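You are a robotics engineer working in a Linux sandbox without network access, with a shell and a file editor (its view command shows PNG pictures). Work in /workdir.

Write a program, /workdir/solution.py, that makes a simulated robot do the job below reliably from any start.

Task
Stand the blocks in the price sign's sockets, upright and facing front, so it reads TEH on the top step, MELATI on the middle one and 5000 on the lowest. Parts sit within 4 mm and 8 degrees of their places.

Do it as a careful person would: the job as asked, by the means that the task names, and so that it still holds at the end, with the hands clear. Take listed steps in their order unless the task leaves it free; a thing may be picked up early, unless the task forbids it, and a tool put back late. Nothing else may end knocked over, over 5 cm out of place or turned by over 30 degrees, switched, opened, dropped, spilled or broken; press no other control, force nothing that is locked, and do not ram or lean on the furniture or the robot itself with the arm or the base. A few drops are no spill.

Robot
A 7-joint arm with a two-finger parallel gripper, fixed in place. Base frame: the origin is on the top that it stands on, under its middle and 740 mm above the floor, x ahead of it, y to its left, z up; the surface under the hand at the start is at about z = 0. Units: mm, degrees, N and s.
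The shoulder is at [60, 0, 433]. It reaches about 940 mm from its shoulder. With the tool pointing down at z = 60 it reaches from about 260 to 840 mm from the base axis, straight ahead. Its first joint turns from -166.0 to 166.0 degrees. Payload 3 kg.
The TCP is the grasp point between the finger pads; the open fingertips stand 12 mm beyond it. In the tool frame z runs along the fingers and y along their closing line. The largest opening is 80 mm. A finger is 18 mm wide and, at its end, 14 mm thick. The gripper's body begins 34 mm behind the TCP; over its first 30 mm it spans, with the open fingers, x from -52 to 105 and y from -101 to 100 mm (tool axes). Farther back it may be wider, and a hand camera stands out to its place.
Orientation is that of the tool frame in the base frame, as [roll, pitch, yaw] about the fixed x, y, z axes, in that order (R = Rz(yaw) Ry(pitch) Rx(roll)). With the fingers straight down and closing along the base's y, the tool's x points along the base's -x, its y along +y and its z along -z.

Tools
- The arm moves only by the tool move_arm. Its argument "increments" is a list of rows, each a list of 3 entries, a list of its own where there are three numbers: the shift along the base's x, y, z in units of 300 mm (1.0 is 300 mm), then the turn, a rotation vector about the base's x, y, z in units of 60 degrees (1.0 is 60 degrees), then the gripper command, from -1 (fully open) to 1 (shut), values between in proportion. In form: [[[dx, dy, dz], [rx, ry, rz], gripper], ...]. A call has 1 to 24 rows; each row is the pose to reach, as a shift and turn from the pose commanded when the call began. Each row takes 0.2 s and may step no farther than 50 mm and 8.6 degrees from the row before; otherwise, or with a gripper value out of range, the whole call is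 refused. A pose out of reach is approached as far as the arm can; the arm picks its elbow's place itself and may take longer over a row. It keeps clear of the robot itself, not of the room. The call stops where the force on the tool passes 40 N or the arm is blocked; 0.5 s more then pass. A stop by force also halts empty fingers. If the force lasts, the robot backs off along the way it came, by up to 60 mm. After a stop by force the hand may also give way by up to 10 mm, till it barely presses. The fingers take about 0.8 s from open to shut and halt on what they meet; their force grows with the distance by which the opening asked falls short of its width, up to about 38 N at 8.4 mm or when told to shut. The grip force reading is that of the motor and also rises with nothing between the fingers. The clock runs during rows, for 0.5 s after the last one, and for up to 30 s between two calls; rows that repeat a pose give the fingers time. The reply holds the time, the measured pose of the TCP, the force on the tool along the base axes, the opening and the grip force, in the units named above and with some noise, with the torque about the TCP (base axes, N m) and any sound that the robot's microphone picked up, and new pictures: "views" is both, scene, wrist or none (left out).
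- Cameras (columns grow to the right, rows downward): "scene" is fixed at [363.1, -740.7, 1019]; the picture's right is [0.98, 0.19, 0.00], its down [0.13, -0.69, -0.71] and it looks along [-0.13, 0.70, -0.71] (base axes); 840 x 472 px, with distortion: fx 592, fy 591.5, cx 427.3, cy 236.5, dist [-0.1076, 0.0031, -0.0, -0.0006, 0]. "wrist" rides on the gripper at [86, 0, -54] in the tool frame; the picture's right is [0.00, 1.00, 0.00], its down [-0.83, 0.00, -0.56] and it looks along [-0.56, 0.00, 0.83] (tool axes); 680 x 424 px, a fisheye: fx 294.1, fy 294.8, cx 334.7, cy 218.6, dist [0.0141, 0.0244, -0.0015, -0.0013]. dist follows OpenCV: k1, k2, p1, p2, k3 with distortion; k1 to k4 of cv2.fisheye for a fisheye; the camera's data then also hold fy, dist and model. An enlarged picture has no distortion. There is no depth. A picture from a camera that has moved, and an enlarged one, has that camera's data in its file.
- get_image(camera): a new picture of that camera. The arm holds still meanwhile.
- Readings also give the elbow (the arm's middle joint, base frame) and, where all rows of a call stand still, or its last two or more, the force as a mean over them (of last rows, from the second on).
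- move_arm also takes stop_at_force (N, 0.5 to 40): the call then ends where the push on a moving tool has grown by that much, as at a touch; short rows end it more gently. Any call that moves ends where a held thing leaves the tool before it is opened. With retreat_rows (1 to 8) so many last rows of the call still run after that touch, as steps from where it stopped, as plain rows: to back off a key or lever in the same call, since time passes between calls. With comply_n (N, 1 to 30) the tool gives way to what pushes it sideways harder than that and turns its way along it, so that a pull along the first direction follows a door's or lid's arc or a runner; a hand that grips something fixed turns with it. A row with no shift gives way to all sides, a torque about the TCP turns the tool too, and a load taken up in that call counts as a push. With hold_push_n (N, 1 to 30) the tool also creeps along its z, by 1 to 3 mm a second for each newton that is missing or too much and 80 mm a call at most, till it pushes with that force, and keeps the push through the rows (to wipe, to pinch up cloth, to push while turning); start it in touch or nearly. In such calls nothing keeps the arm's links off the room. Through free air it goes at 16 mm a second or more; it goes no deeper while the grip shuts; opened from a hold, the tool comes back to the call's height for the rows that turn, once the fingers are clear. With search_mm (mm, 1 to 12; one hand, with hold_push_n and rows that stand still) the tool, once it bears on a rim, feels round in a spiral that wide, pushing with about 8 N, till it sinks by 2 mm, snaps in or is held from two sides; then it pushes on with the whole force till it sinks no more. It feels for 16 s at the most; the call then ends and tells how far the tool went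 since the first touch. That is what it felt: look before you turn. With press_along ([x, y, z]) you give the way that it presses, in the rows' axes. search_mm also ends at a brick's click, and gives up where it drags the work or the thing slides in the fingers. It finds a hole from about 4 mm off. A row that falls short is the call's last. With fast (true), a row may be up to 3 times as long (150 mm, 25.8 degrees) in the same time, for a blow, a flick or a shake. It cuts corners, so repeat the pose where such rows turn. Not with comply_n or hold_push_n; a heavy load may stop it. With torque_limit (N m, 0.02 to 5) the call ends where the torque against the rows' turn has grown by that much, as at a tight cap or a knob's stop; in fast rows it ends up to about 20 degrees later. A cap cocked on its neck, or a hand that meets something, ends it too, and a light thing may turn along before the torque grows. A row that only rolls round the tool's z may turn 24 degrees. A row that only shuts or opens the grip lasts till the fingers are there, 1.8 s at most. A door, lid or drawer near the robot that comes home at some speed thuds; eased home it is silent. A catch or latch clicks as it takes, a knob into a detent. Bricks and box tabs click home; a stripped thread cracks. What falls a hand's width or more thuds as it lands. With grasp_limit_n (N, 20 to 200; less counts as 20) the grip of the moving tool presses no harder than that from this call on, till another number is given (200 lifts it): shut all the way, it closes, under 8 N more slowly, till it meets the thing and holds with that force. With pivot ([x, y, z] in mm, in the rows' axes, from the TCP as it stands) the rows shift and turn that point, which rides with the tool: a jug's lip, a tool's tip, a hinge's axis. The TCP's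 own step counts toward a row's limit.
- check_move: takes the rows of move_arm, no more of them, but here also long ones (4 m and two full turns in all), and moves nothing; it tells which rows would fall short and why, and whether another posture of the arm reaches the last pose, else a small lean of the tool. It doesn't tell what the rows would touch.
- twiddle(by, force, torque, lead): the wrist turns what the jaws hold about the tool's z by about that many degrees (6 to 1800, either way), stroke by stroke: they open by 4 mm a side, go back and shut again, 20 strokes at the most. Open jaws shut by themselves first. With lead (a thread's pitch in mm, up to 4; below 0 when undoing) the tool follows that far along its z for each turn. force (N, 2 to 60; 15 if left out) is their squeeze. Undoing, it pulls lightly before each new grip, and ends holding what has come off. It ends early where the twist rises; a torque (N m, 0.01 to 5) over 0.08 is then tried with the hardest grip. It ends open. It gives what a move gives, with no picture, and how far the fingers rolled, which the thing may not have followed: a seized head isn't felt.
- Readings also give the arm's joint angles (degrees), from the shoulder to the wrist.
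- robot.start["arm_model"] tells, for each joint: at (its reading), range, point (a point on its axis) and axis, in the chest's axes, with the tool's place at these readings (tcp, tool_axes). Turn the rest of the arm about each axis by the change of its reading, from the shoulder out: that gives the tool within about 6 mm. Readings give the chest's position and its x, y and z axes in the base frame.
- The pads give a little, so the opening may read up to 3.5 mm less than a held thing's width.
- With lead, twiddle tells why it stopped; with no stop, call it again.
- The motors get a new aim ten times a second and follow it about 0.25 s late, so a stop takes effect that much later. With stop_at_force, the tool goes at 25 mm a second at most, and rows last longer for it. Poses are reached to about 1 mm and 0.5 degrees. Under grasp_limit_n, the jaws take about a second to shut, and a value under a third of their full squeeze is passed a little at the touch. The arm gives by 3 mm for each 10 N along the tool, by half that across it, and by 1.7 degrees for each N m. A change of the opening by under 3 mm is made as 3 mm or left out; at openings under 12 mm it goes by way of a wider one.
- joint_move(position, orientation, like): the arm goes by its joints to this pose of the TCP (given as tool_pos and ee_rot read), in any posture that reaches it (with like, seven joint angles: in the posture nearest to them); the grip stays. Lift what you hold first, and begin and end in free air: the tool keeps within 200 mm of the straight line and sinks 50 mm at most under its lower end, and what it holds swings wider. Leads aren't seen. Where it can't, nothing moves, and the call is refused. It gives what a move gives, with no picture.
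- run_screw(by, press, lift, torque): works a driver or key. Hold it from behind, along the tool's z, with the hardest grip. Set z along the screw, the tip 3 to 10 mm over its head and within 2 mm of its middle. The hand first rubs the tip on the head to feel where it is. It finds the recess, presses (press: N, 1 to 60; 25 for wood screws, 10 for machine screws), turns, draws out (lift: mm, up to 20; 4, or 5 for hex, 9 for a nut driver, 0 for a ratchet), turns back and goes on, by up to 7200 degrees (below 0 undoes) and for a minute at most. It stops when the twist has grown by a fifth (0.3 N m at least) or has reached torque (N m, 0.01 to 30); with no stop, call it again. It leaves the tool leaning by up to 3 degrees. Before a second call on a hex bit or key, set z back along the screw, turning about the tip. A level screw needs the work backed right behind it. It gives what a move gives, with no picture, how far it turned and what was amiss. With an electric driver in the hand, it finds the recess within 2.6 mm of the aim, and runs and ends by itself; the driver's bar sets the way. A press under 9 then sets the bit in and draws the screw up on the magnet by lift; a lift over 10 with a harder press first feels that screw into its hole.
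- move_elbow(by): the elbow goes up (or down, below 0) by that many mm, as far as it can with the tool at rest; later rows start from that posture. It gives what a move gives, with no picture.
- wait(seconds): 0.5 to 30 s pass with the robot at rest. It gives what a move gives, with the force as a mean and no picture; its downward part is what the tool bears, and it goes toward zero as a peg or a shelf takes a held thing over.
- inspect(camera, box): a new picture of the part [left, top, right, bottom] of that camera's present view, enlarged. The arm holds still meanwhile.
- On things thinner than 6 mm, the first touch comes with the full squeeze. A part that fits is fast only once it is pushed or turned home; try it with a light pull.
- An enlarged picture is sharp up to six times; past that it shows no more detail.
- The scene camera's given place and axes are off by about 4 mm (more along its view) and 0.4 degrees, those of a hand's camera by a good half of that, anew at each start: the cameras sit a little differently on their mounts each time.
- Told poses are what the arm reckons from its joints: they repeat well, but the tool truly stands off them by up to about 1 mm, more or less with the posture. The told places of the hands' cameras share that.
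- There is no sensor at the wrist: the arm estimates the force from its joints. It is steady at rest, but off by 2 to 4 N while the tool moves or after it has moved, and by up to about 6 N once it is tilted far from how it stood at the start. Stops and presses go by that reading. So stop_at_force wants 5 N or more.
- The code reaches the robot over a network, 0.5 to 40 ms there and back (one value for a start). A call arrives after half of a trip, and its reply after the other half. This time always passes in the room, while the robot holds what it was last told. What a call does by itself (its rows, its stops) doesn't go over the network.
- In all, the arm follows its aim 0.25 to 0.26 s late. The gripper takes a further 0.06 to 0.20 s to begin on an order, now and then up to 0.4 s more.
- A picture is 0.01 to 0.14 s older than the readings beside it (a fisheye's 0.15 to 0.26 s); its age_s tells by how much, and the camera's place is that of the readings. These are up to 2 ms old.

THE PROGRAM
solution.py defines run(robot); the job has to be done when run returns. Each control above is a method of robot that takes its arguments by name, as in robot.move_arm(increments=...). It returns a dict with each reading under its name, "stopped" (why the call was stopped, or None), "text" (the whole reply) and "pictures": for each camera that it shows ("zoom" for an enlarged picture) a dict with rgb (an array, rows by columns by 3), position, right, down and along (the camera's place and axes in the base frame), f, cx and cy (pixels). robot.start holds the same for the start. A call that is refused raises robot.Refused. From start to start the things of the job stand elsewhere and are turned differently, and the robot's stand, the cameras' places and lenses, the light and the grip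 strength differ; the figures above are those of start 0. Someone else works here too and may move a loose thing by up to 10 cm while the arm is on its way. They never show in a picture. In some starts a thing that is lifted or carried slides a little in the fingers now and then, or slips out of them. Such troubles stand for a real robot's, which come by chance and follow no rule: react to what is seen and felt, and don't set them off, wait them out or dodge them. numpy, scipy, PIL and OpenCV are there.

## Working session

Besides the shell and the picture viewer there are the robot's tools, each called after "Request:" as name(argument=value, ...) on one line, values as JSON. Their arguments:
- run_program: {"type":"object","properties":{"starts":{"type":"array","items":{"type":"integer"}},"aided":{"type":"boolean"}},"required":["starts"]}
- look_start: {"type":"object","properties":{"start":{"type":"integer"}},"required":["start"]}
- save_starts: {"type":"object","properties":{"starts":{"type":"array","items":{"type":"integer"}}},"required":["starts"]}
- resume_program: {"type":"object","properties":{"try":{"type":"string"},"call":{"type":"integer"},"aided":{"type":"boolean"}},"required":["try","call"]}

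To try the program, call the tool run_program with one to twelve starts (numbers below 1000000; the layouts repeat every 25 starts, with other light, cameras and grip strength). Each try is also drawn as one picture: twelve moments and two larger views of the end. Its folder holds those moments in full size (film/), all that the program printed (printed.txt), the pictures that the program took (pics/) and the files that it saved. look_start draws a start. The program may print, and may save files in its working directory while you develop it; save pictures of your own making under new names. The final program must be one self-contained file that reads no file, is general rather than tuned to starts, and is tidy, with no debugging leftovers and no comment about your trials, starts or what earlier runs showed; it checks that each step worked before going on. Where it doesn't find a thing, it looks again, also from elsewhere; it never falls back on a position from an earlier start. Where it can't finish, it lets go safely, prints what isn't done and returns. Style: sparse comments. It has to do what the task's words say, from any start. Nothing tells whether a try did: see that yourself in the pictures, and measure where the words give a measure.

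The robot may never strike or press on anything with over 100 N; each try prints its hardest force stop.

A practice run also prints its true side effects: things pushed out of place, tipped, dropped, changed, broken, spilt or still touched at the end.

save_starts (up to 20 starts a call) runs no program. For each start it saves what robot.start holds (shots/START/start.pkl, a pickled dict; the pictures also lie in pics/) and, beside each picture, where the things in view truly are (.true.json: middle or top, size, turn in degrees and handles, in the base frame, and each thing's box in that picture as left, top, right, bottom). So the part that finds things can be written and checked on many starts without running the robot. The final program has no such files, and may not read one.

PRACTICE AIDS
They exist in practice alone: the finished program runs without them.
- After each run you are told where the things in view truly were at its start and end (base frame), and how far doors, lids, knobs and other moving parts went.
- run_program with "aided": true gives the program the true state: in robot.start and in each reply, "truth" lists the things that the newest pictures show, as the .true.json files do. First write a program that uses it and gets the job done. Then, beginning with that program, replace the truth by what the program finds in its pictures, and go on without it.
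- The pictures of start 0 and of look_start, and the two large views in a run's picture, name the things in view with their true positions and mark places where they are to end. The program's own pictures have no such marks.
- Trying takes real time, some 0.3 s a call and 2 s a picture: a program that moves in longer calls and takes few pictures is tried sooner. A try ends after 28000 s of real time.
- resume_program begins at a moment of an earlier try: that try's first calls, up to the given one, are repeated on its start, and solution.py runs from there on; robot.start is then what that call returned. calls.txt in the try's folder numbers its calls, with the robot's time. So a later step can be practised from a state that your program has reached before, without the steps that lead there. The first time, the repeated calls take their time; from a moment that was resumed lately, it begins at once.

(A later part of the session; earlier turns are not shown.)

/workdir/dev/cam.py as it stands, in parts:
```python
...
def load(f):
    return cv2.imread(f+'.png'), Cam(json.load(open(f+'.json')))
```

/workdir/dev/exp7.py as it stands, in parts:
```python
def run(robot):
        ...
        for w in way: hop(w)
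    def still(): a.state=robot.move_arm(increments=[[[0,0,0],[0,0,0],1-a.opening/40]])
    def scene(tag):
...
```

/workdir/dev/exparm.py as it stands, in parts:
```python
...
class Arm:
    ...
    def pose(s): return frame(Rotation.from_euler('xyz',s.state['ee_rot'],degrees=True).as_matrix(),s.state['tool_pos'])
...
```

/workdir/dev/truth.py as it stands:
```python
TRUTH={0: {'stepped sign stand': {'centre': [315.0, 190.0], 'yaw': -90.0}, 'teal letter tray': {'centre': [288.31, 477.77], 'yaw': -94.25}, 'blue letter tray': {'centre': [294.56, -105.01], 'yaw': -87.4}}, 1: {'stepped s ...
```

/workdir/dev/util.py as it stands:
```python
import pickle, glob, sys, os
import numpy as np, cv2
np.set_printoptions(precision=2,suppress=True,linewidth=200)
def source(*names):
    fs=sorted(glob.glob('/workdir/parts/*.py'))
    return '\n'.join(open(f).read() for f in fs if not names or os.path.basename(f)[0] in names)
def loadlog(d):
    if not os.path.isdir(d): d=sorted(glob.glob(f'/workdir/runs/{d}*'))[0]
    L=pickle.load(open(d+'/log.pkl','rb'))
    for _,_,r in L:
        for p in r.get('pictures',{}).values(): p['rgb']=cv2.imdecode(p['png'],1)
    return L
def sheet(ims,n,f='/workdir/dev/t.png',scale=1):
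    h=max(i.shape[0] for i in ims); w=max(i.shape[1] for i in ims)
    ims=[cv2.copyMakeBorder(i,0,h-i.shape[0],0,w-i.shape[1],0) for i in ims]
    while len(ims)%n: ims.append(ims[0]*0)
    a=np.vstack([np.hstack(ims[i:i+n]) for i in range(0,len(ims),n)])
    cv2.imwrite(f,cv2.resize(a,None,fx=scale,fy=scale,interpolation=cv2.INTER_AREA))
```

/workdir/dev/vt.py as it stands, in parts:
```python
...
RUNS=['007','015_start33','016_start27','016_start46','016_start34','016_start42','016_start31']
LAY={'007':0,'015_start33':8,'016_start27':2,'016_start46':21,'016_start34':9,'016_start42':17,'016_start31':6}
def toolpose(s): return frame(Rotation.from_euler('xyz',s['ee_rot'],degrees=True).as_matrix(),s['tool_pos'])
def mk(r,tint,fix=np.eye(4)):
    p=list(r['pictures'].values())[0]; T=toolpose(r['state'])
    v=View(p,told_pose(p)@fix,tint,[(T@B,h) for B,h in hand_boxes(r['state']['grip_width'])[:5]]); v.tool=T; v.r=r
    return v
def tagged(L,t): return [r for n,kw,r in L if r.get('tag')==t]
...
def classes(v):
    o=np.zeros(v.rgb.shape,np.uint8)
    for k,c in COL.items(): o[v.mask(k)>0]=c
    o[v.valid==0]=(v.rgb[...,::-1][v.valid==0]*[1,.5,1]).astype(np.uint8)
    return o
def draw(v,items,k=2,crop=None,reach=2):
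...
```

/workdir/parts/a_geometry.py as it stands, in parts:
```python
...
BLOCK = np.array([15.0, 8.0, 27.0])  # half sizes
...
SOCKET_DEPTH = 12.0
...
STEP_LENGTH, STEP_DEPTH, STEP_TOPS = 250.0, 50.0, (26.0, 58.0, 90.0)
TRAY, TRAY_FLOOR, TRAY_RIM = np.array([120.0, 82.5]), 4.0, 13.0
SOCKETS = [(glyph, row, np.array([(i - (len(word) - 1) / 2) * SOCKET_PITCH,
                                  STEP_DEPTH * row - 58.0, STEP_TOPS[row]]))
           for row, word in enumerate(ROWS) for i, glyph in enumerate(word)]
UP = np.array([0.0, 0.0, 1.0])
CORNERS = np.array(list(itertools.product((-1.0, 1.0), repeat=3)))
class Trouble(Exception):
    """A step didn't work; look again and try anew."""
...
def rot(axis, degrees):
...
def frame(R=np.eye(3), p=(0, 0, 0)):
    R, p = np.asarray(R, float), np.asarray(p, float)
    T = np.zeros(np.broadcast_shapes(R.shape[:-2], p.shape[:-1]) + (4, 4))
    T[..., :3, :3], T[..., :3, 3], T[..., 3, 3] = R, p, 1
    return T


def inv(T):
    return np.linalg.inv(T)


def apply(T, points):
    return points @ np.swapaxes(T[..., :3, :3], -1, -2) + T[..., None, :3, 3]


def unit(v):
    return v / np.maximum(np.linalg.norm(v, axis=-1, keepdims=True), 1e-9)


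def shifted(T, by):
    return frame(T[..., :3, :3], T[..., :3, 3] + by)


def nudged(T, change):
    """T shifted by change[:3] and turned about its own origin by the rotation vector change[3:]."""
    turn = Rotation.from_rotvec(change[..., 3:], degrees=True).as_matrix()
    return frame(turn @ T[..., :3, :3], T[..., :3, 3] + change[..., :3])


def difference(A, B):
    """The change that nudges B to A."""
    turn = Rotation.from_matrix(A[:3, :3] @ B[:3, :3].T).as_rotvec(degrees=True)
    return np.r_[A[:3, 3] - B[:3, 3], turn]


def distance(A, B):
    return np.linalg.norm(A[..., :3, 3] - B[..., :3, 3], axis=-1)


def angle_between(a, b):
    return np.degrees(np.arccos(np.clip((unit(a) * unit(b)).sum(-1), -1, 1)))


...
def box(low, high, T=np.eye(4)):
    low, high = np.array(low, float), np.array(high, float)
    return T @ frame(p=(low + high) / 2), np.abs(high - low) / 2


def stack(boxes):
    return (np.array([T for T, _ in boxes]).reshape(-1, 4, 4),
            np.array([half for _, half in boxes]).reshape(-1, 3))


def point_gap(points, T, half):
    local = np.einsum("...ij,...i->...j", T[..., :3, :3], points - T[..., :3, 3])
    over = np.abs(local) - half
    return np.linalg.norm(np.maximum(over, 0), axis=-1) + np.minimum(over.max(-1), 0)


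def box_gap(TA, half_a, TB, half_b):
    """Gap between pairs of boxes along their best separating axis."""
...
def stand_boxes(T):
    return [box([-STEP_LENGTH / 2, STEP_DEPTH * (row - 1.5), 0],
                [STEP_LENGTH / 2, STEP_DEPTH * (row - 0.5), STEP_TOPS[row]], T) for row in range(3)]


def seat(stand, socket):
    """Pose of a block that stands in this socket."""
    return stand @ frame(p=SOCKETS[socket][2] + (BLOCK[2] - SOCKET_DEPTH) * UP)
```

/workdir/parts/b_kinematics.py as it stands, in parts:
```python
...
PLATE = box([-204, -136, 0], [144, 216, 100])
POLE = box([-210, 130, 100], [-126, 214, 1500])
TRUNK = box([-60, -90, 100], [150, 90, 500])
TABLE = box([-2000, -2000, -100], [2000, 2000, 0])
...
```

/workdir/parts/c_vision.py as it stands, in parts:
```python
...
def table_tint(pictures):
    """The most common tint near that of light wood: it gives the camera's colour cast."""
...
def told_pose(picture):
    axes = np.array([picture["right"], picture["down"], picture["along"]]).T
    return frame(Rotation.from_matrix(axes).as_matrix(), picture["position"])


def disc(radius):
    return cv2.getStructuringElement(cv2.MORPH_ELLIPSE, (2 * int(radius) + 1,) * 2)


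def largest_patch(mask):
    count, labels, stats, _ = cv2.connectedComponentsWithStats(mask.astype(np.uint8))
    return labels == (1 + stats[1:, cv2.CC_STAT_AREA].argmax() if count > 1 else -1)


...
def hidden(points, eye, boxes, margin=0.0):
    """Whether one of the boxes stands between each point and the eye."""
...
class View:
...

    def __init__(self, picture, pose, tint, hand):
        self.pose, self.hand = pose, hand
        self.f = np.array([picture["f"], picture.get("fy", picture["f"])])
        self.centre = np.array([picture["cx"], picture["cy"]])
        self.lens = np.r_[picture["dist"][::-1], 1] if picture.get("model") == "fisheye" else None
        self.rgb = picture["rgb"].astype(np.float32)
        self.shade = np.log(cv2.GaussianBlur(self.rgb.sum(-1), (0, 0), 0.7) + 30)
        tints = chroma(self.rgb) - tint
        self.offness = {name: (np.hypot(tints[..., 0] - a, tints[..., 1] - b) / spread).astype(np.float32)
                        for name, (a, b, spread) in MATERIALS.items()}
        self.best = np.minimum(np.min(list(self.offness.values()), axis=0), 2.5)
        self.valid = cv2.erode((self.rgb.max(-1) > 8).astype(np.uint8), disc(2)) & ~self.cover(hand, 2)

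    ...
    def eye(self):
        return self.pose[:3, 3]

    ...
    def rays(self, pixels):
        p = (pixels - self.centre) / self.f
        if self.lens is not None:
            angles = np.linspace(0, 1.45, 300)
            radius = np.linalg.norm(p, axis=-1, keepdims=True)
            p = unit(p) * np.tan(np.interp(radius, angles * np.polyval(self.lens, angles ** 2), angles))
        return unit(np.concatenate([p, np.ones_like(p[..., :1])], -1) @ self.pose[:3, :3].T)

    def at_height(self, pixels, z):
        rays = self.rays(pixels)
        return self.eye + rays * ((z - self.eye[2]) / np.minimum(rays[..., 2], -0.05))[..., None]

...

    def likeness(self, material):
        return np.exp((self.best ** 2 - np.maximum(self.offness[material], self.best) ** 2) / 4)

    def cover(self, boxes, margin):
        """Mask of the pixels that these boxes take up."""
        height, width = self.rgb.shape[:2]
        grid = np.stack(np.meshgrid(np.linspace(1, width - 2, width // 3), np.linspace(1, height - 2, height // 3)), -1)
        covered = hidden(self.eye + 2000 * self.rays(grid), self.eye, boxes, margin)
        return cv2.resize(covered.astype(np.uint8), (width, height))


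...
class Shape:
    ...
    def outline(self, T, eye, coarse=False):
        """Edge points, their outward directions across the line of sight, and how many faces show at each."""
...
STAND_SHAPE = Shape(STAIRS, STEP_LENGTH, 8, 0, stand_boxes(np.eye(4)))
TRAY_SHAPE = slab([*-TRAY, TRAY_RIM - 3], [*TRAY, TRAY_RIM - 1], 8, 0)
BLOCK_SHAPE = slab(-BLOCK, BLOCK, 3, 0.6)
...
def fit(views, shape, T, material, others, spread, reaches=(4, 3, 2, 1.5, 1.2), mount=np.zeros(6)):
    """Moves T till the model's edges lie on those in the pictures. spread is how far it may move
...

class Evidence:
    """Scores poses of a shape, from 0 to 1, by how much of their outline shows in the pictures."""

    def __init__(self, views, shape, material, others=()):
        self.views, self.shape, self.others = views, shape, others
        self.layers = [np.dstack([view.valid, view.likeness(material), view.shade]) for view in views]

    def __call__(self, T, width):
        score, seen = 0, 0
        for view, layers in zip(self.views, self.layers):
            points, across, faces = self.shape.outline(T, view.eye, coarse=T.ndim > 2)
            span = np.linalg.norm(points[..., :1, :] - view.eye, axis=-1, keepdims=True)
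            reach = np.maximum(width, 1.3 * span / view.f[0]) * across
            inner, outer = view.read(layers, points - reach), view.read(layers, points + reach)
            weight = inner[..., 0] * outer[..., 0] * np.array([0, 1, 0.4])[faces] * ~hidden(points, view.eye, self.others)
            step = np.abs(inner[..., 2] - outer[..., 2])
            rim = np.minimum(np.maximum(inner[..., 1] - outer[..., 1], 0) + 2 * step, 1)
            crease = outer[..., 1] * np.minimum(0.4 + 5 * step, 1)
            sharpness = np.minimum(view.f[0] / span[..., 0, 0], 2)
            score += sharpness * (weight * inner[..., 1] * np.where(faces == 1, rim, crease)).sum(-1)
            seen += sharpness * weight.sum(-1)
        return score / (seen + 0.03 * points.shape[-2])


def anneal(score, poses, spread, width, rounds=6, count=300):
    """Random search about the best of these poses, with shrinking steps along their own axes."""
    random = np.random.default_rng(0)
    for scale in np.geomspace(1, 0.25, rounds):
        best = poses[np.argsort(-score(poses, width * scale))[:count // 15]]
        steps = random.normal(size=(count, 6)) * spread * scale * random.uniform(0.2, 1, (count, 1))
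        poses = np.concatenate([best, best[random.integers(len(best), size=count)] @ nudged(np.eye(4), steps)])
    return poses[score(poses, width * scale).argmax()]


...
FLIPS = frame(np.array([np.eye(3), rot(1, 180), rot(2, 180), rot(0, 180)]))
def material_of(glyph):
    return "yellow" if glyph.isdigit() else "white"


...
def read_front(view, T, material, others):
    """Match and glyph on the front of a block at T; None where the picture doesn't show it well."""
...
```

View /workdir/dev/t.png

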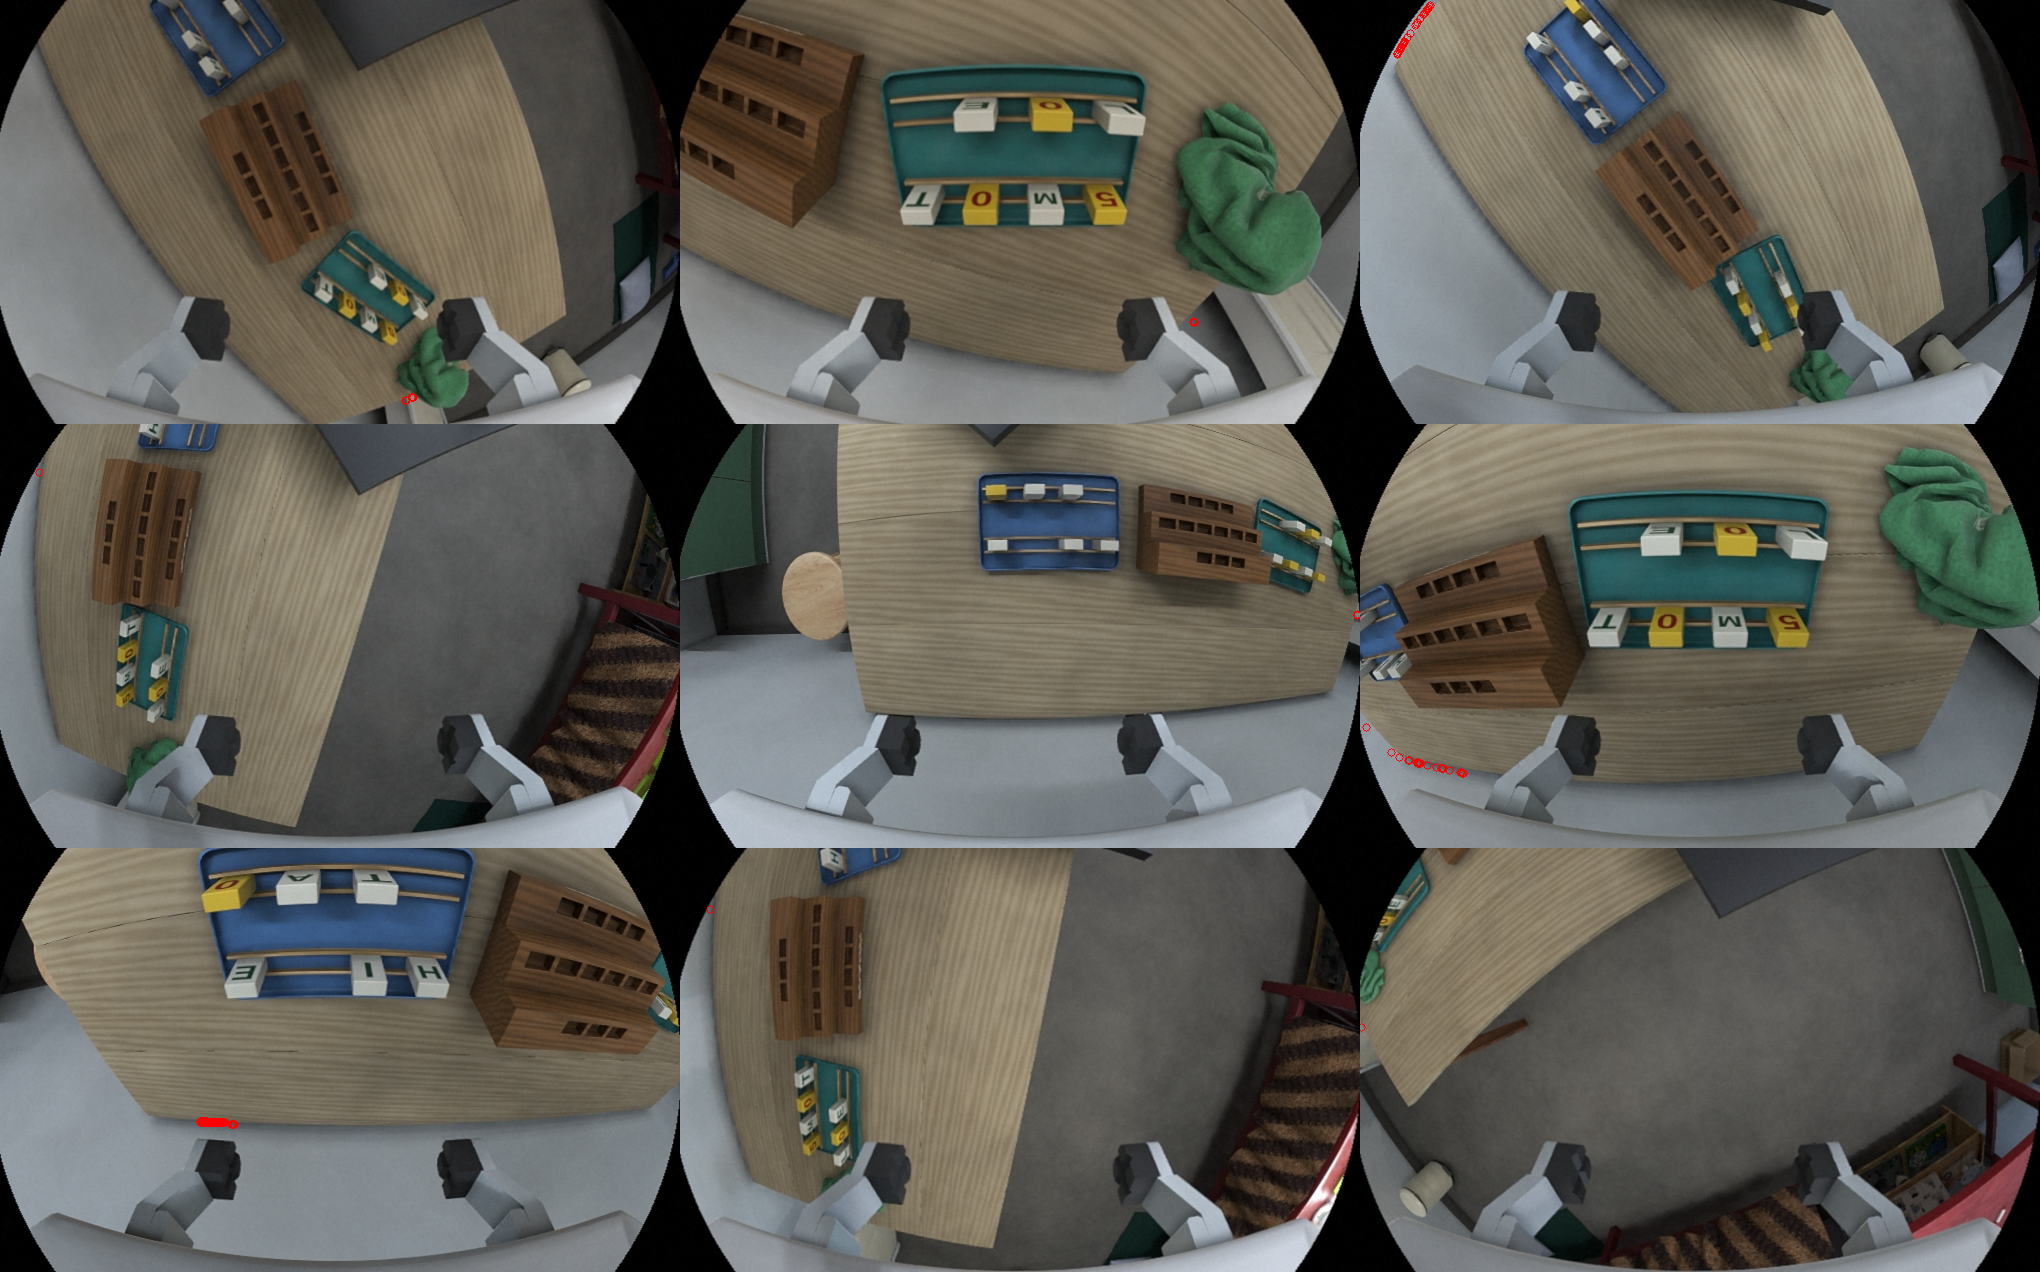

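```bash
cd /workdir; python3 - <<'E'
s=open('parts/c_vision.py').read()
i=s.index('class Evidence'); j=s.index('def anneal')
s=s[:i]+'''def evidence(views, shape, T, material, others, width):
    """How much of the shape's outline at T shows in the pictures, from 0 to 1, across each of its three axes."""
    found = sought = 1e-6
    for view in views:
        points, across, faces = shape.outline(T, view.eye, coarse=T.ndim > 2)
        span = np.linalg.norm(points[..., :1, :] - view.eye, axis=-1, keepdims=True)
        reach = np.maximum(width, 1.3 * span / view.f[0]) * across
        inner, outer = (view.read(view.layers(material), points + side * reach) for side in (-1, 1))
        weight = inner[..., 0] * outer[..., 0] * np.array([0, 1, 0.4])[faces] * ~hidden(points, view.eye, others)
        weight = weight[..., None] * (across @ T[..., :3, :3]) ** 2 * np.minimum(view.f[0] / span, 2)
        step = np.abs(inner[..., 2] - outer[..., 2])
        rim = np.minimum(np.maximum(inner[..., 1] - outer[..., 1], 0) + 2 * step, 1)
        crease = outer[..., 1] * np.minimum(0.4 + 5 * step, 1)
        found += (weight * (inner[..., 1] * np.where(faces == 1, rim, crease))[..., None]).sum(-2)
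        sought += weight.sum(-2)
    doubt = 0.02 * points.shape[-2]
    overall = found.sum(-1, keepdims=True) / (sought.sum(-1, keepdims=True) + doubt)
    return (found + doubt * overall) / (sought + doubt)


'''+s[j:]
s=s.replace('''    def likeness(self, material):
        return np.exp((self.best ** 2 - np.maximum(self.offness[material], self.best) ** 2) / 4)
''','''    def layers(self, material):
        """For each pixel: whether it counts, how like this material it is, and its brightness."""
        if material not in self.stacks:
            likeness = np.exp((self.best ** 2 - np.maximum(self.offness[material], self.best) ** 2) / 4)
            self.stacks[material] = np.dstack([self.valid, likeness, self.shade])
        return self.stacks[material]
''')
s=s.replace("        self.pose, self.hand = pose, hand\n","        self.told, self.pose, self.stacks = told_pose(picture), told_pose(picture) @ reseat, {}\n").replace("def __init__(self, picture, pose, tint, hand):","def __init__(self, picture, reseat, tint, hand):")
s=s.replace('''        grid = np.stack(np.meshgrid(np.linspace(1, width - 2, width // 3), np.linspace(1, height - 2, height // 3)), -1)
        covered = hidden(self.eye + 2000 * self.rays(grid), self.eye, boxes, margin)
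''','''        covered = hidden(self.eye + 2000 * self.sights @ self.pose[:3, :3].T, self.eye, boxes, margin)
''')
s=s.replace('''        self.valid = cv2.erode(''','''        grid = np.meshgrid(*[np.linspace(1, size - 2, size // 3) for size in self.rgb.shape[1::-1]])
        self.sights = self.rays(np.dstack(grid)) @ self.pose[:3, :3]
        self.valid = cv2.erode(''')
s=s.replace("        height, width = self.rgb.shape[:2]\n        covered","        covered").replace("return cv2.resize(covered.astype(np.uint8), (width, height))","return cv2.resize(covered.astype(np.uint8), self.rgb.shape[1::-1])")
open('parts/c_vision.py','w').write(s)
E
cat > parts/d_scene.py <<'E'


# ---------------------------------------------------------------- the things on the table

CELL = 5.0
GRID = np.stack(np.meshgrid(np.arange(-600, 1200, CELL), np.arange(-1000, 1100, CELL), [0.0]), -1)[:, :, 0]
STANCES = np.array([np.eye(3), rot(0, 90), rot(1, 90)])
SURE_OF_BLOCK, SURE_OF_STAND = 0.55, 0.35  # least evidence across any axis


def plan_view(views, materials, z):
    """Of the pictures that show each cell of the level z, the share with one of these materials there."""
    seen = sum(view.read(view.valid, GRID + z * UP).astype(int) for view in views)
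    hits = sum(view.read(sum(map(view.mask, materials)), GRID + z * UP).astype(int) for view in views)
    return hits / np.maximum(seen, 1)


def main_patch(cells, radius):
    return largest_patch(cv2.morphologyEx(cells.astype(np.uint8), cv2.MORPH_OPEN, disc(radius / CELL)))


def footprint(cells):
    """Frame, with x along the long side, and half sizes of the least rectangle round these cells."""
    centre, size, yaw = cv2.minAreaRect(GRID[cells][:, :2].astype(np.float32))
    return frame(rot(2, yaw + 90 * (size[1] > size[0])), [*centre, 0]), np.sort(size)[::-1] / 2


def tray_boxes(T):
    x, y = TRAY
    return ([box([-x, -y, 0], [x, y, TRAY_FLOOR], T)]
            + [box([-x, side * y, 0], [x, side * (y - 4), TRAY_RIM], T) for side in (-1, 1)]
            + [box([side * x, -y, 0], [side * (x - 4), y, TRAY_RIM], T) for side in (-1, 1)]
            + [box([8 - x, rail - 4, 0], [x - 8, rail + 4, 12], T) for rail in (-54.5, -30.5, 30.5, 54.5)])


def settle(views, shape, T, material):
    """The better fit of a large thing's two ways round."""
    fits = [fit(views, shape, T @ frame(rot(2, turn)), material, [], [25, 25, 0, 0, 0, 10], (14, 9, 6, 4, 3))
            for turn in (0, 180)]
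    return max(fits, key=lambda pose: evidence(views, shape, pose, material, [], 4).mean())


def gap_to(T, boxes):
    """Least gap between a block at T and these boxes."""
    others, halves = stack(boxes)
    return box_gap(others, halves, np.broadcast_to(T, others.shape), np.broadcast_to(BLOCK, halves.shape)).min()


class Block:
    def __init__(self, pose, material):
        self.pose, self.material = pose, material
        self.glyph, self.match = None, 0.76
        self.backed = False  # its blank back has been seen: the pose is right, but maybe upside down

    def read(self, view, others):
        for flip in FLIPS[:2] if self.backed or self.glyph else FLIPS:
            match, glyph = read_front(view, self.pose @ flip, self.material, others) or (-1, None)
            if match > self.match:
                self.pose, self.match, self.glyph = self.pose @ flip, match, glyph
                return self.read(view, others)
            if match == 0 and not (self.backed or self.glyph):
                self.pose, self.backed = self.pose @ flip @ FLIPS[2], True
                return


class Scene:
    """What lies where on the table, from pictures of the whole of it."""

    def __init__(self, views):
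        table = main_patch(plan_view(views, ["table", "stand", "teal", "blue"], 0) > 0.5, 25)
        if not table.any():
            raise Trouble("the table isn't in sight")
        self.table = cv2.convexHull(GRID[table][:, :2].astype(np.float32))[:, 0]
        self.on_table = self.inside(GRID) > 0
        T, half = footprint(table)
        far = -np.sign(inv(T)[1, 3])
        wall = box([-1500, far * half[1], 0], [1500, far * 1500, 1500], T)
        self.room, self.clutter, self.blocks = [PLATE, POLE, TABLE, wall], [], []
        self.bare = plan_view(views, ["table"], 0) > 0.5
        self.stand = self.find(views, STAND_SHAPE, "stand")
        if self.stand is None:
            raise Trouble("the stand isn't in sight")
        self.trays = []

    def patch(self, views, material, z):
        cells = (plan_view(views, [material], z) >= 0.5) & self.on_table
        return main_patch(cv2.morphologyEx(cells.astype(np.uint8), cv2.MORPH_CLOSE, disc(3)), 20)

    def find(self, views, shape, material):
        """Pose of a large thing that stands on the table, or None."""
        cells = self.patch(views, material, 10)
        if not cells.any():
            return None
        random = np.random.default_rng(0)
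        places = np.median(GRID[cells], axis=0) + random.normal(size=(900, 3)) * [22, 22, 0]
        rough = anneal(lambda T, width: evidence(views, shape, T, material, [], width).mean(-1),
                       frame(rot(2, random.uniform(0, 360, 900)), places), np.array([12, 12, 0, 0, 0, 6]), 14)
        return settle(views, shape, rough, material)

    def add_trays(self, views):
        self.trays = [T for name in ("teal", "blue") for T in [self.find(views, TRAY_SHAPE, name)] if T is not None]

    def add_clutter(self, views):
        cells = self.patch(views, "cloth", 25)
        if cells.any():
            T, half = footprint(cells)
            self.clutter = [box([*-half, 0], [*half, 70], T), box([*-0.75 * half, 70], [*0.75 * half, 140], T)]

    def inside(self, points):
        """How far these points lie within the table's outline."""
        normals = unit(np.roll(self.table, -1, 0) - self.table)[:, ::-1] * [-1, 1]
        return (points[..., :2] @ normals.T - (self.table * normals).sum(1)).min(-1)

    def solids(self, without=None):
        return stand_boxes(self.stand) + [(block.pose, BLOCK) for block in self.blocks if block is not without]

    def obstacles(self, without=None):
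        return self.room + self.clutter + [part for T in self.trays for part in tray_boxes(T)] + self.solids(without)

    def blinds(self, without=None):
        """What hides a block's edges, or would be taken for them."""
        return self.solids(without) + [box([*-TRAY, 0], [*TRAY, TRAY_RIM], T) for T in self.trays]

    def ground(self, points):
        """Height of what would bear a block at these points."""
        height = np.zeros(points.shape[:-1])
        for T, half in [tray_boxes(T)[0] for T in self.trays] + stand_boxes(self.stand) + [PLATE]:
            over = (np.abs((points - T[:3, 3]) @ T[:3, :2]) < half[:2]).all(-1)
            height[over] = T[2, 3] + half[2]
        return height

    def socket_of(self, block):
        """The socket in which this block stands as the sign needs it, or None."""
        for k, (glyph, _, _) in enumerate(SOCKETS):
            off = difference(block.pose, seat(self.stand, k))
            if block.glyph == glyph and np.linalg.norm(off[:3]) < 3.5 and np.linalg.norm(off[3:]) < 7:
                return k
        return None

    def track_stand(self, view, others):
        """Fits the stand to a close picture, and tells whether it is still there."""
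        others = others + [(block.pose, BLOCK) for block in self.blocks]
        T = fit([view], STAND_SHAPE, self.stand, "stand", others, [3, 3, 0, 0, 0, 1.5])
        if evidence([view], STAND_SHAPE, T, "stand", others, 2)[:2].min() < SURE_OF_STAND:
            return False
        for block in self.blocks:
            if self.ground(block.pose[None, :3, 3])[0] in STEP_TOPS:
                block.pose = T @ inv(self.stand) @ block.pose
        self.stand = T
        return True

    def strays(self, view):
        """Patches in a block's colour that no known block explains, widest first: pixel and material."""
        table = view.mask("table") > 0
        bright = view.shade > (np.median(view.shade[table]) - 0.25 if table.any() else 0)
        free = 1 - view.cover([(block.pose, BLOCK) for block in self.blocks] + [POLE, TRUNK], 2.5)
        found = []
        for material, mask in (("white", view.mask("white") & bright), ("yellow", view.mask("yellow"))):
            depth = cv2.distanceTransform(np.pad(mask & free, 1), cv2.DIST_L2, 5)[1:-1, 1:-1]
            pixels = np.argwhere((depth >= 2) & (depth == cv2.dilate(depth, disc(4))))[:, ::-1]
            span = np.linalg.norm(view.at_height(pixels, 30) - view.eye, axis=1)
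            widths = 2 * depth[pixels[:, 1], pixels[:, 0]] * span / view.f[0]
            keep = (widths > 9) & (widths < 60) & (self.inside(view.at_height(pixels, 0)) > 25)
            found += [(width, pixel, material) for width, pixel in zip(widths[keep], pixels[keep])]
        return [stray[1:] for stray in sorted(found, key=lambda stray: -stray[0])]

    def at_rest(self, T, eye):
        """The pose near T, on the line of sight, in which a block lies level or stands in a socket."""
        axis = np.abs(T[2, :3]).argmax()
        lean = np.cross(T[:3, axis] * np.sign(T[2, axis]), UP)
        ground = self.ground(T[None, :3, 3])[0]
        rise = ground + BLOCK[axis] - T[2, 3]
        if axis == 2 and ground in STEP_TOPS and rise > SOCKET_DEPTH - 3:
            rise -= SOCKET_DEPTH
        sight = eye - T[:3, 3]
        return nudged(T, np.r_[sight * rise / sight[2], np.degrees(lean)])

    def refit(self, block, views):
        """Fits a block to these pictures, and tells whether it is there."""
        model = block.material, self.blinds(block)
        T = fit(views, BLOCK_SHAPE, block.pose, *model, [4] * 6)
        level = self.at_rest(T, views[0].eye)
        if (np.abs(difference(level, T)) < 11).all():
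            upward = np.abs(level[2, :3]).round()
            level = fit(views, BLOCK_SHAPE, level, *model, np.r_[4 - 4 * upward, 4 * upward])
            scores = [evidence(views, BLOCK_SHAPE, pose, *model, 0.9).mean() for pose in (level, T)]
            T = level if scores[0] > scores[1] - 0.04 else T
        there = evidence(views, BLOCK_SHAPE, T, *model, 1.4).min() > SURE_OF_BLOCK
        if there:
            block.pose = T
        return there

    def search(self, views, pixel, material):
        """The likeliest pose for a block that shows at this pixel of the first picture."""
        random, count, view = np.random.default_rng(len(self.blocks)), 1500, views[0]
        tilts = Rotation.from_rotvec(random.normal(size=(count, 3)) * (random.random((count, 1)) < 0.25) * 0.4)
        R = tilts.as_matrix() @ rot(2, random.uniform(0, 180, count)) @ STANCES[random.integers(3, size=count)]
        half_height = np.abs(R[:, 2]) @ BLOCK
        ground = self.ground(view.at_height(pixel, random.uniform(0, 130, count))) + random.choice([0, 0, 0, 8], count)
        places = view.at_height(pixel, ground + half_height * random.uniform(0.8, 2, count))
        places = np.c_[places[:, :2] + random.normal(size=(count, 2)) * 5, ground + half_height]
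        others = [part for part in self.solids() if point_gap(places, *part).min() < 40]

        def score(T, width):
            corners = apply(T, CORNERS * (BLOCK - 2))
            clearance = (corners[..., 2] - self.ground(corners)).min(-1)
            astray = np.linalg.norm(np.cross(T[:, :3, 3] - view.eye, view.rays(pixel)), axis=-1) > 30
            unlikely = 0.005 * np.clip(np.abs(clearance - 6) - 5, 0, 20) + astray
            return evidence(views, BLOCK_SHAPE, T, material, others, width).mean(-1) - unlikely

        return anneal(score, frame(R, places), np.array([3, 3, 3, 6, 6, 6]), 5)

    def add_blocks(self, view, earlier):
        """Finds the blocks that this picture shows and that aren't known yet."""
        for k, (glyph, _, _) in enumerate(SOCKETS):
            T, material = seat(self.stand, k), material_of(glyph)
            top = apply(T, BLOCK * [[0, 0, 1]])
            if view.read(view.mask(material), top)[0]:
                self.admit(Block(T, material), [view] + sharpest(earlier, top))
        tried = []
        while len(tried) < 16:
            strays = [(pixel, material) for pixel, material in self.strays(view)
                      if all(angle_between(view.rays(pixel), ray) > 2 for ray in tried)]
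            if not strays:
                break
            pixel, material = strays[0]
            tried.append(view.rays(pixel))
            views = [view] + sharpest(earlier, view.at_height(pixel[None], 40))
            self.admit(Block(self.search(views, pixel, material), material), views)

    def admit(self, block, views):
        others = [(other.pose, BLOCK) for other in self.blocks] + [TABLE]
        if gap_to(block.pose, others) > -7 and self.refit(block, views) and gap_to(block.pose, others) > -3.5:
            self.blocks.append(block)


def sharpest(views, point):
    """The three pictures that show this point best."""
    showing = [view for view in views if view.read(view.valid, point)[0]]
    return sorted(showing, key=lambda view: np.linalg.norm(point - view.eye) / view.f[0])[:3]
E
sed -i 's/v=View(p,told_pose(p)@fix,tint/v=View(p,fix,tint/' dev/vt.py
cat > dev/v8.py <<'E'
from vt import *
FIX=pickle.load(open('fix.pkl','rb'))
for run in RUNS[1:]:
    L=loadlog(run); tint,fix,S=FIX[run]; th=TRUTH[LAY[run]]
    print(run,'tint',tint,table_tint([L[0][2]['pictures']['wrist']]))
    V=[mk(r,tint,fix) for r in tagged(L,'survey')]
    sc=Scene(V); sc.add_trays(V); sc.stand=S
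    for n in ('teal letter tray','blue letter tray'):
        z=mk(tagged(L,n+'zoom')[0],tint,fix); w=mk(tagged(L,n)[0],tint,fix)
        t0=time.time(); sc.add_blocks(z,V); V.append(z)
        if n[0]=='b': sc.add_blocks(w,V)
        for b in sc.blocks: b.read(z,sc.solids(b))
        print('   ',n,'%.1fs'%(time.time()-t0),len(sc.blocks),end='')
    print('\n   ',' '.join('%s(z%.0f t%.0f)'%(b.glyph,b.pose[2,3],min(angle_between(b.pose[:3,2],UP),angle_between(b.pose[:3,2],-UP))) for b in sc.blocks), 'left',[len(sc.strays(v)) for v in V])
    # hover views, stand views, in-hand: evidence right and wrong
    H=[];Hw=[];St=[];Sw=[];I=[];Iw=[];Pl=[]
    for r in tagged(L,'hover'):
        v=mk(r,tint,fix); b=min(sc.blocks,key=lambda b:distance(b.pose,r['block'])); p0=b.pose
        ok=sc.refit(b,[v]); H.append(np.r_[ok,evidence([v],BLOCK_SHAPE,b.pose,b.material,sc.blinds(b),1.4).min(),np.abs(difference(b.pose,r['block'])[:3]),np.linalg.norm(difference(b.pose,p0)[:3])])
        good=b.pose
        for d in (7,12,-9,-20):
            b.pose=good@frame(p=[d,0,0]); ok=sc.refit(b,[v]); Hw.append(ok and distance(b.pose,good)>2)
        b.pose=good
    sc.blocks=[]
    for r,r2 in zip(tagged(L,'over'),tagged(L,'placed')):
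        pass
    ov={r['k']:r for r in tagged(L,'over')}
    for r2 in tagged(L,'placed'):
        k=r2['k']; r=ov[k]; v=mk(r,tint,fix); mat=material_of(SOCKETS[k][0]); B0=shifted(seat(S,k),22*UP); oth=[(B0,BLOCK)]+[(b.pose,BLOCK) for b in sc.blocks]
        for d in (0,15,-38,70):
            T=fit([v],STAND_SHAPE,S@frame(p=[d,0,0]),'stand',oth,[3,3,0,0,0,1.5]); (Sw if d else St).append(evidence([v],STAND_SHAPE,T,'stand',oth,2)[:2].min())
        for d in ([0]*6,[0,0,10,0,0,0],[0,0,-10,0,0,0],[8,0,0,0,0,0],[0,0,0,0,20,0]):
            T=fit([v],BLOCK_SHAPE,B0@nudged(np.eye(4),np.array(d,float)),mat,[],[3,.5,3,.5,4,.5]); e=evidence([v],BLOCK_SHAPE,T,mat,[],1.4).min()
            if not any(d): I.append(e); T0=T
            elif np.abs(difference(T,T0)).max()>2.5: Iw.append(e)
        v=mk(r2,tint,fix); b=Block(seat(S,k),mat); b.glyph=SOCKETS[k][0]; sc.stand=S; sc.blocks.append(b); ok=sc.refit(b,[v])
        Pl.append(np.r_[ok,sc.socket_of(b)==k,evidence([v],BLOCK_SHAPE,b.pose,b.material,sc.blinds(b),1.4).min(),np.abs(difference(b.pose,seat(S,k)))])
    print('    hover min',np.min(H,0)[:2],'max',np.max(H,0)[2:],'wrong',sum(Hw),'/',len(Hw),'| stand',np.sort(St)[:3],np.sort(Sw)[-3:],'| hand',np.sort(I)[:3],np.sort(Iw)[-3:])
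    print('    placed min',np.min(Pl,0)[:3],'max',np.max(Pl,0)[3:])
E
cd dev; python3 v8.py
```

```text
015_start33 tint [ 0.11 -0.21] [ 0.11 -0.21]
    teal letter tray 2.2s 7    blue letter tray 2.6s 13
    None(z31 t0) None(z31 t0) None(z31 t0) M(z31 t0) 5(z31 t0) T(z31 t0) 0(z31 t0) I(z31 t0) None(z31 t0) None(z31 t0) None(z31 t0) None(z31 t0) None(z31 t0) left [0, 0, 0, 0, 1]
    hover min [1.   0.89] max [1.1  0.82 1.14 1.23] wrong 1 / 48 | stand [0.69 0.71 0.74] [0.68 0.69 0.77] | hand [0.62 0.66 0.9 ] [0.45 0.48 0.48]
    placed min [1.   1.   0.96] max [0.51 0.81 2.1  1.03 0.67 0.68]
016_start27 tint [ 0.07 -0.16] [ 0.07 -0.17]
    teal letter tray 2.6s 7    blue letter tray 2.2s 13
    None(z31 t0) None(z31 t0) None(z31 t0) M(z31 t0) 5(z31 t0) T(z31 t0) 0(z31 t0) None(z31 t0) None(z31 t0) None(z31 t0) H(z31 t0) E(z31 t0) I(z31 t0) left [13, 0, 0, 0, 0]
    hover min [1.   0.95] max [0.81 0.86 0.   1.44] wrong 0 / 48 | stand [0.65 0.71 0.76] [0.78 0.8  0.81] | hand [0.89 0.91 0.91] [0.53 0.88 0.94]
    placed min [1.   1.   0.97] max [1.08 0.58 1.36 0.7  0.63 0.85]
016_start46 tint [ 0.09 -0.19] [ 0.08 -0.17]
    teal letter tray 1.7s 7    blue letter tray 1.7s 13
    L(z31 t0) M(z31 t0) T(z31 t0) 0(z31 t0) 5(z31 t0) E(z31 t0) 0(z31 t0) I(z31 t0) None(z31 t0) None(z31 t0) None(z31 t0) None(z31 t0) None(z31 t0) left [0, 0, 0, 0, 0]
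    hover min [1.   0.95] max [3.05 1.59 1.35 2.83] wrong 1 / 48 | stand [0.63 0.66 0.7 ] [0.7  0.71 0.73] | hand [0.57 0.59 0.63] [0.48 0.48 0.49]
    placed min [1.   1.   0.97] max [1.16 0.69 1.9  0.49 1.11 0.58]
016_start34 tint [ 0.1  -0.14] [ 0.1  -0.14]
    teal letter tray 2.2s 7    blue letter tray 2.3s 13
    None(z31 t0) None(z31 t0) 5(z31 t0) None(z31 t0) M(z31 t0) T(z31 t0) 0(z31 t0) None(z31 t0) I(z31 t0) None(z31 t0) None(z31 t0) None(z31 t0) None(z38 t4) left [0, 0, 0, 0, 0]
    hover min [1.   0.83] max [1.18 1.31 0.   7.07] wrong 0 / 44 | stand [0.61 0.81 0.84] [0.83 0.84 0.85] | hand [0.54 0.55 0.59] [0.64 0.75 0.78]
    placed min [1.   1.   0.95] max [1.   1.78 1.79 0.84 0.51 0.39]
016_start42 tint [ 0.18 -0.23] [ 0.18 -0.23]
    teal letter tray 2.1s 7    blue letter tray 3.0s 13
    None(z31 t0) None(z31 t0) None(z31 t0) M(z31 t0) T(z31 t0) 5(z31 t0) 0(z31 t0) None(z31 t0) None(z31 t0) None(z31 t0) H(z31 t0) E(z31 t0) I(z31 t0) left [0, 0, 0, 0, 0]
    hover min [1.   0.94] max [1.06 0.98 0.   1.12] wrong 1 / 40 | stand [0.64 0.64 0.69] [0.69 0.76 0.8 ] | hand [0.25 0.82 0.83] [0.45 0.46 0.47]
    placed min [1.   1.   0.95] max [0.48 1.57 1.88 0.73 0.55 0.4 ]
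016_start31 tint [ 0.1  -0.19] [ 0.1  -0.19]
    teal letter tray 2.1s 7    blue letter tray 2.4s 13
    None(z31 t0) None(z31 t0) None(z31 t0) M(z31 t0) T(z31 t0) 5(z31 t0) 0(z31 t0) None(z31 t0) None(z31 t0) None(z31 t0) H(z31 t0) E(z31 t0) I(z31 t0) left [0, 0, 0, 0, 0]
    hover min [1.   0.88] max [1.1  1.26 1.18 1.49] wrong 1 / 52 | stand [0.68 0.72 0.77] [0.83 0.85 0.86] | hand [0.57 0.64 0.71] [0.48 0.48 0.52]
    placed min [1.   1.   0.98] max [1.2  1.54 1.96 1.21 0.53 0.72]
```

```bash
cd /workdir; cat > dev/v9.py <<'E'
from vt import *
FIX=pickle.load(open('fix.pkl','rb'))
ims=[]; ALL={'fish':[],'zoom':[]}
for run in RUNS[1:]:
    L=loadlog(run); tint,fix,S=FIX[run]
    for i,(n,kw,r) in enumerate(L):
        if r.get('tag')=='hover': hov=r; grip=None
        if n=='move_arm' and kw['increments']==[[[0,0,0],[0,0,0],1.0]]: grip=r
        if r.get('tag')=='over' and r['state']['grip_width']>8:
            mat=material_of(SOCKETS[r['k']][0]); v=mk(hov,tint,fix)
            B=fit([v],BLOCK_SHAPE,hov['block'],mat,[box([-2000,-2000,0],[2000,2000,13])],[4,4,0,0,0,4])
            H=inv(toolpose(grip))@B
            # centre and square up
            y=np.array([0,np.sign(H[1,1]),0]); z=unit(H[:3,2]*[1,0,1]); H=frame(np.array([np.cross(y,z),y,z]).T,H[:3,3]*[1,0,1])
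            for nm,rr in (('fish',r),('zoom',L[i+1][2])):
                v=mk(rr,tint,fix); B0=v.tool@H
                T=fit([v],BLOCK_SHAPE,B0,mat,[],[8,.5,8,.5,15,.5]); D=inv(B0)@T; d=difference(D,np.eye(4)); bot=apply(D,np.array([[0,0,-27.]]))[0]
                e=evidence([v],BLOCK_SHAPE,T,mat,[],1.4).min()
                ALL[nm].append(np.r_[RUNS.index(run),d[0]*np.sign(H[0,0]),d[2],d[4]*np.sign(H[0,0]),bot[0]*np.sign(H[0,0]),e])
                if nm=='fish' and e<.6 and len(ims)<6: ims.append(np.hstack([draw(v,[(BLOCK_SHAPE,T,mat,[])],2,crop=400),cv2.resize(classes(v)[170:370,235:435],(400,400))]))
for nm,a in ALL.items():
    a=np.array(a); print(nm,'x z pitch bottomx ev')
    for k in range(1,7): b=a[a[:,0]==k,1:]; print('  ',RUNS[k],b.mean(0),b.std(0))
    print('  max',np.abs(a[:,1:]).max(0))
sheet(ims,2)
E
cd dev; python3 v9.py
```

```text
fish x z pitch bottomx ev
   015_start33 [0.16 0.82 0.26 0.03 0.91] [0.36 0.43 0.69 0.53 0.1 ]
   016_start27 [-0.11  0.81 -0.08 -0.07  0.94] [0.66 0.74 0.84 0.48 0.04]
   016_start46 [-0.09  0.78  0.28 -0.22  0.83] [0.65 0.67 0.87 0.54 0.13]
   016_start34 [ 1.11  1.55 -0.46  1.33  0.71] [0.63 0.58 0.49 0.76 0.13]
   016_start42 [ 0.01  0.94  0.38 -0.17  0.91] [0.43 0.55 0.87 0.5  0.07]
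   016_start31 [ 0.19  1.12  0.47 -0.03  0.87] [0.78 0.88 1.32 0.76 0.11]
  max [2.08 2.42 3.31 2.25 0.99]
zoom x z pitch bottomx ev
   015_start33 [-0.4   0.84 -0.17 -0.32  0.93] [0.64 0.38 0.93 0.58 0.09]
   016_start27 [-0.87  0.31  0.02 -0.88  0.96] [0.46 0.38 1.14 0.37 0.03]
   016_start46 [-0.41  0.83  0.41 -0.6   0.89] [0.87 0.71 1.26 0.7  0.14]
   016_start34 [-0.03  0.96 -0.85  0.38  0.75] [0.68 0.63 0.49 0.68 0.13]
   016_start42 [-0.3   0.93  0.83 -0.7   0.92] [0.31 0.2  0.77 0.37 0.06]
   016_start31 [-0.49  0.67  0.64 -0.79  0.88] [0.49 0.48 0.78 0.51 0.1 ]
  max [1.91 2.18 2.46 1.96 0.99]
```

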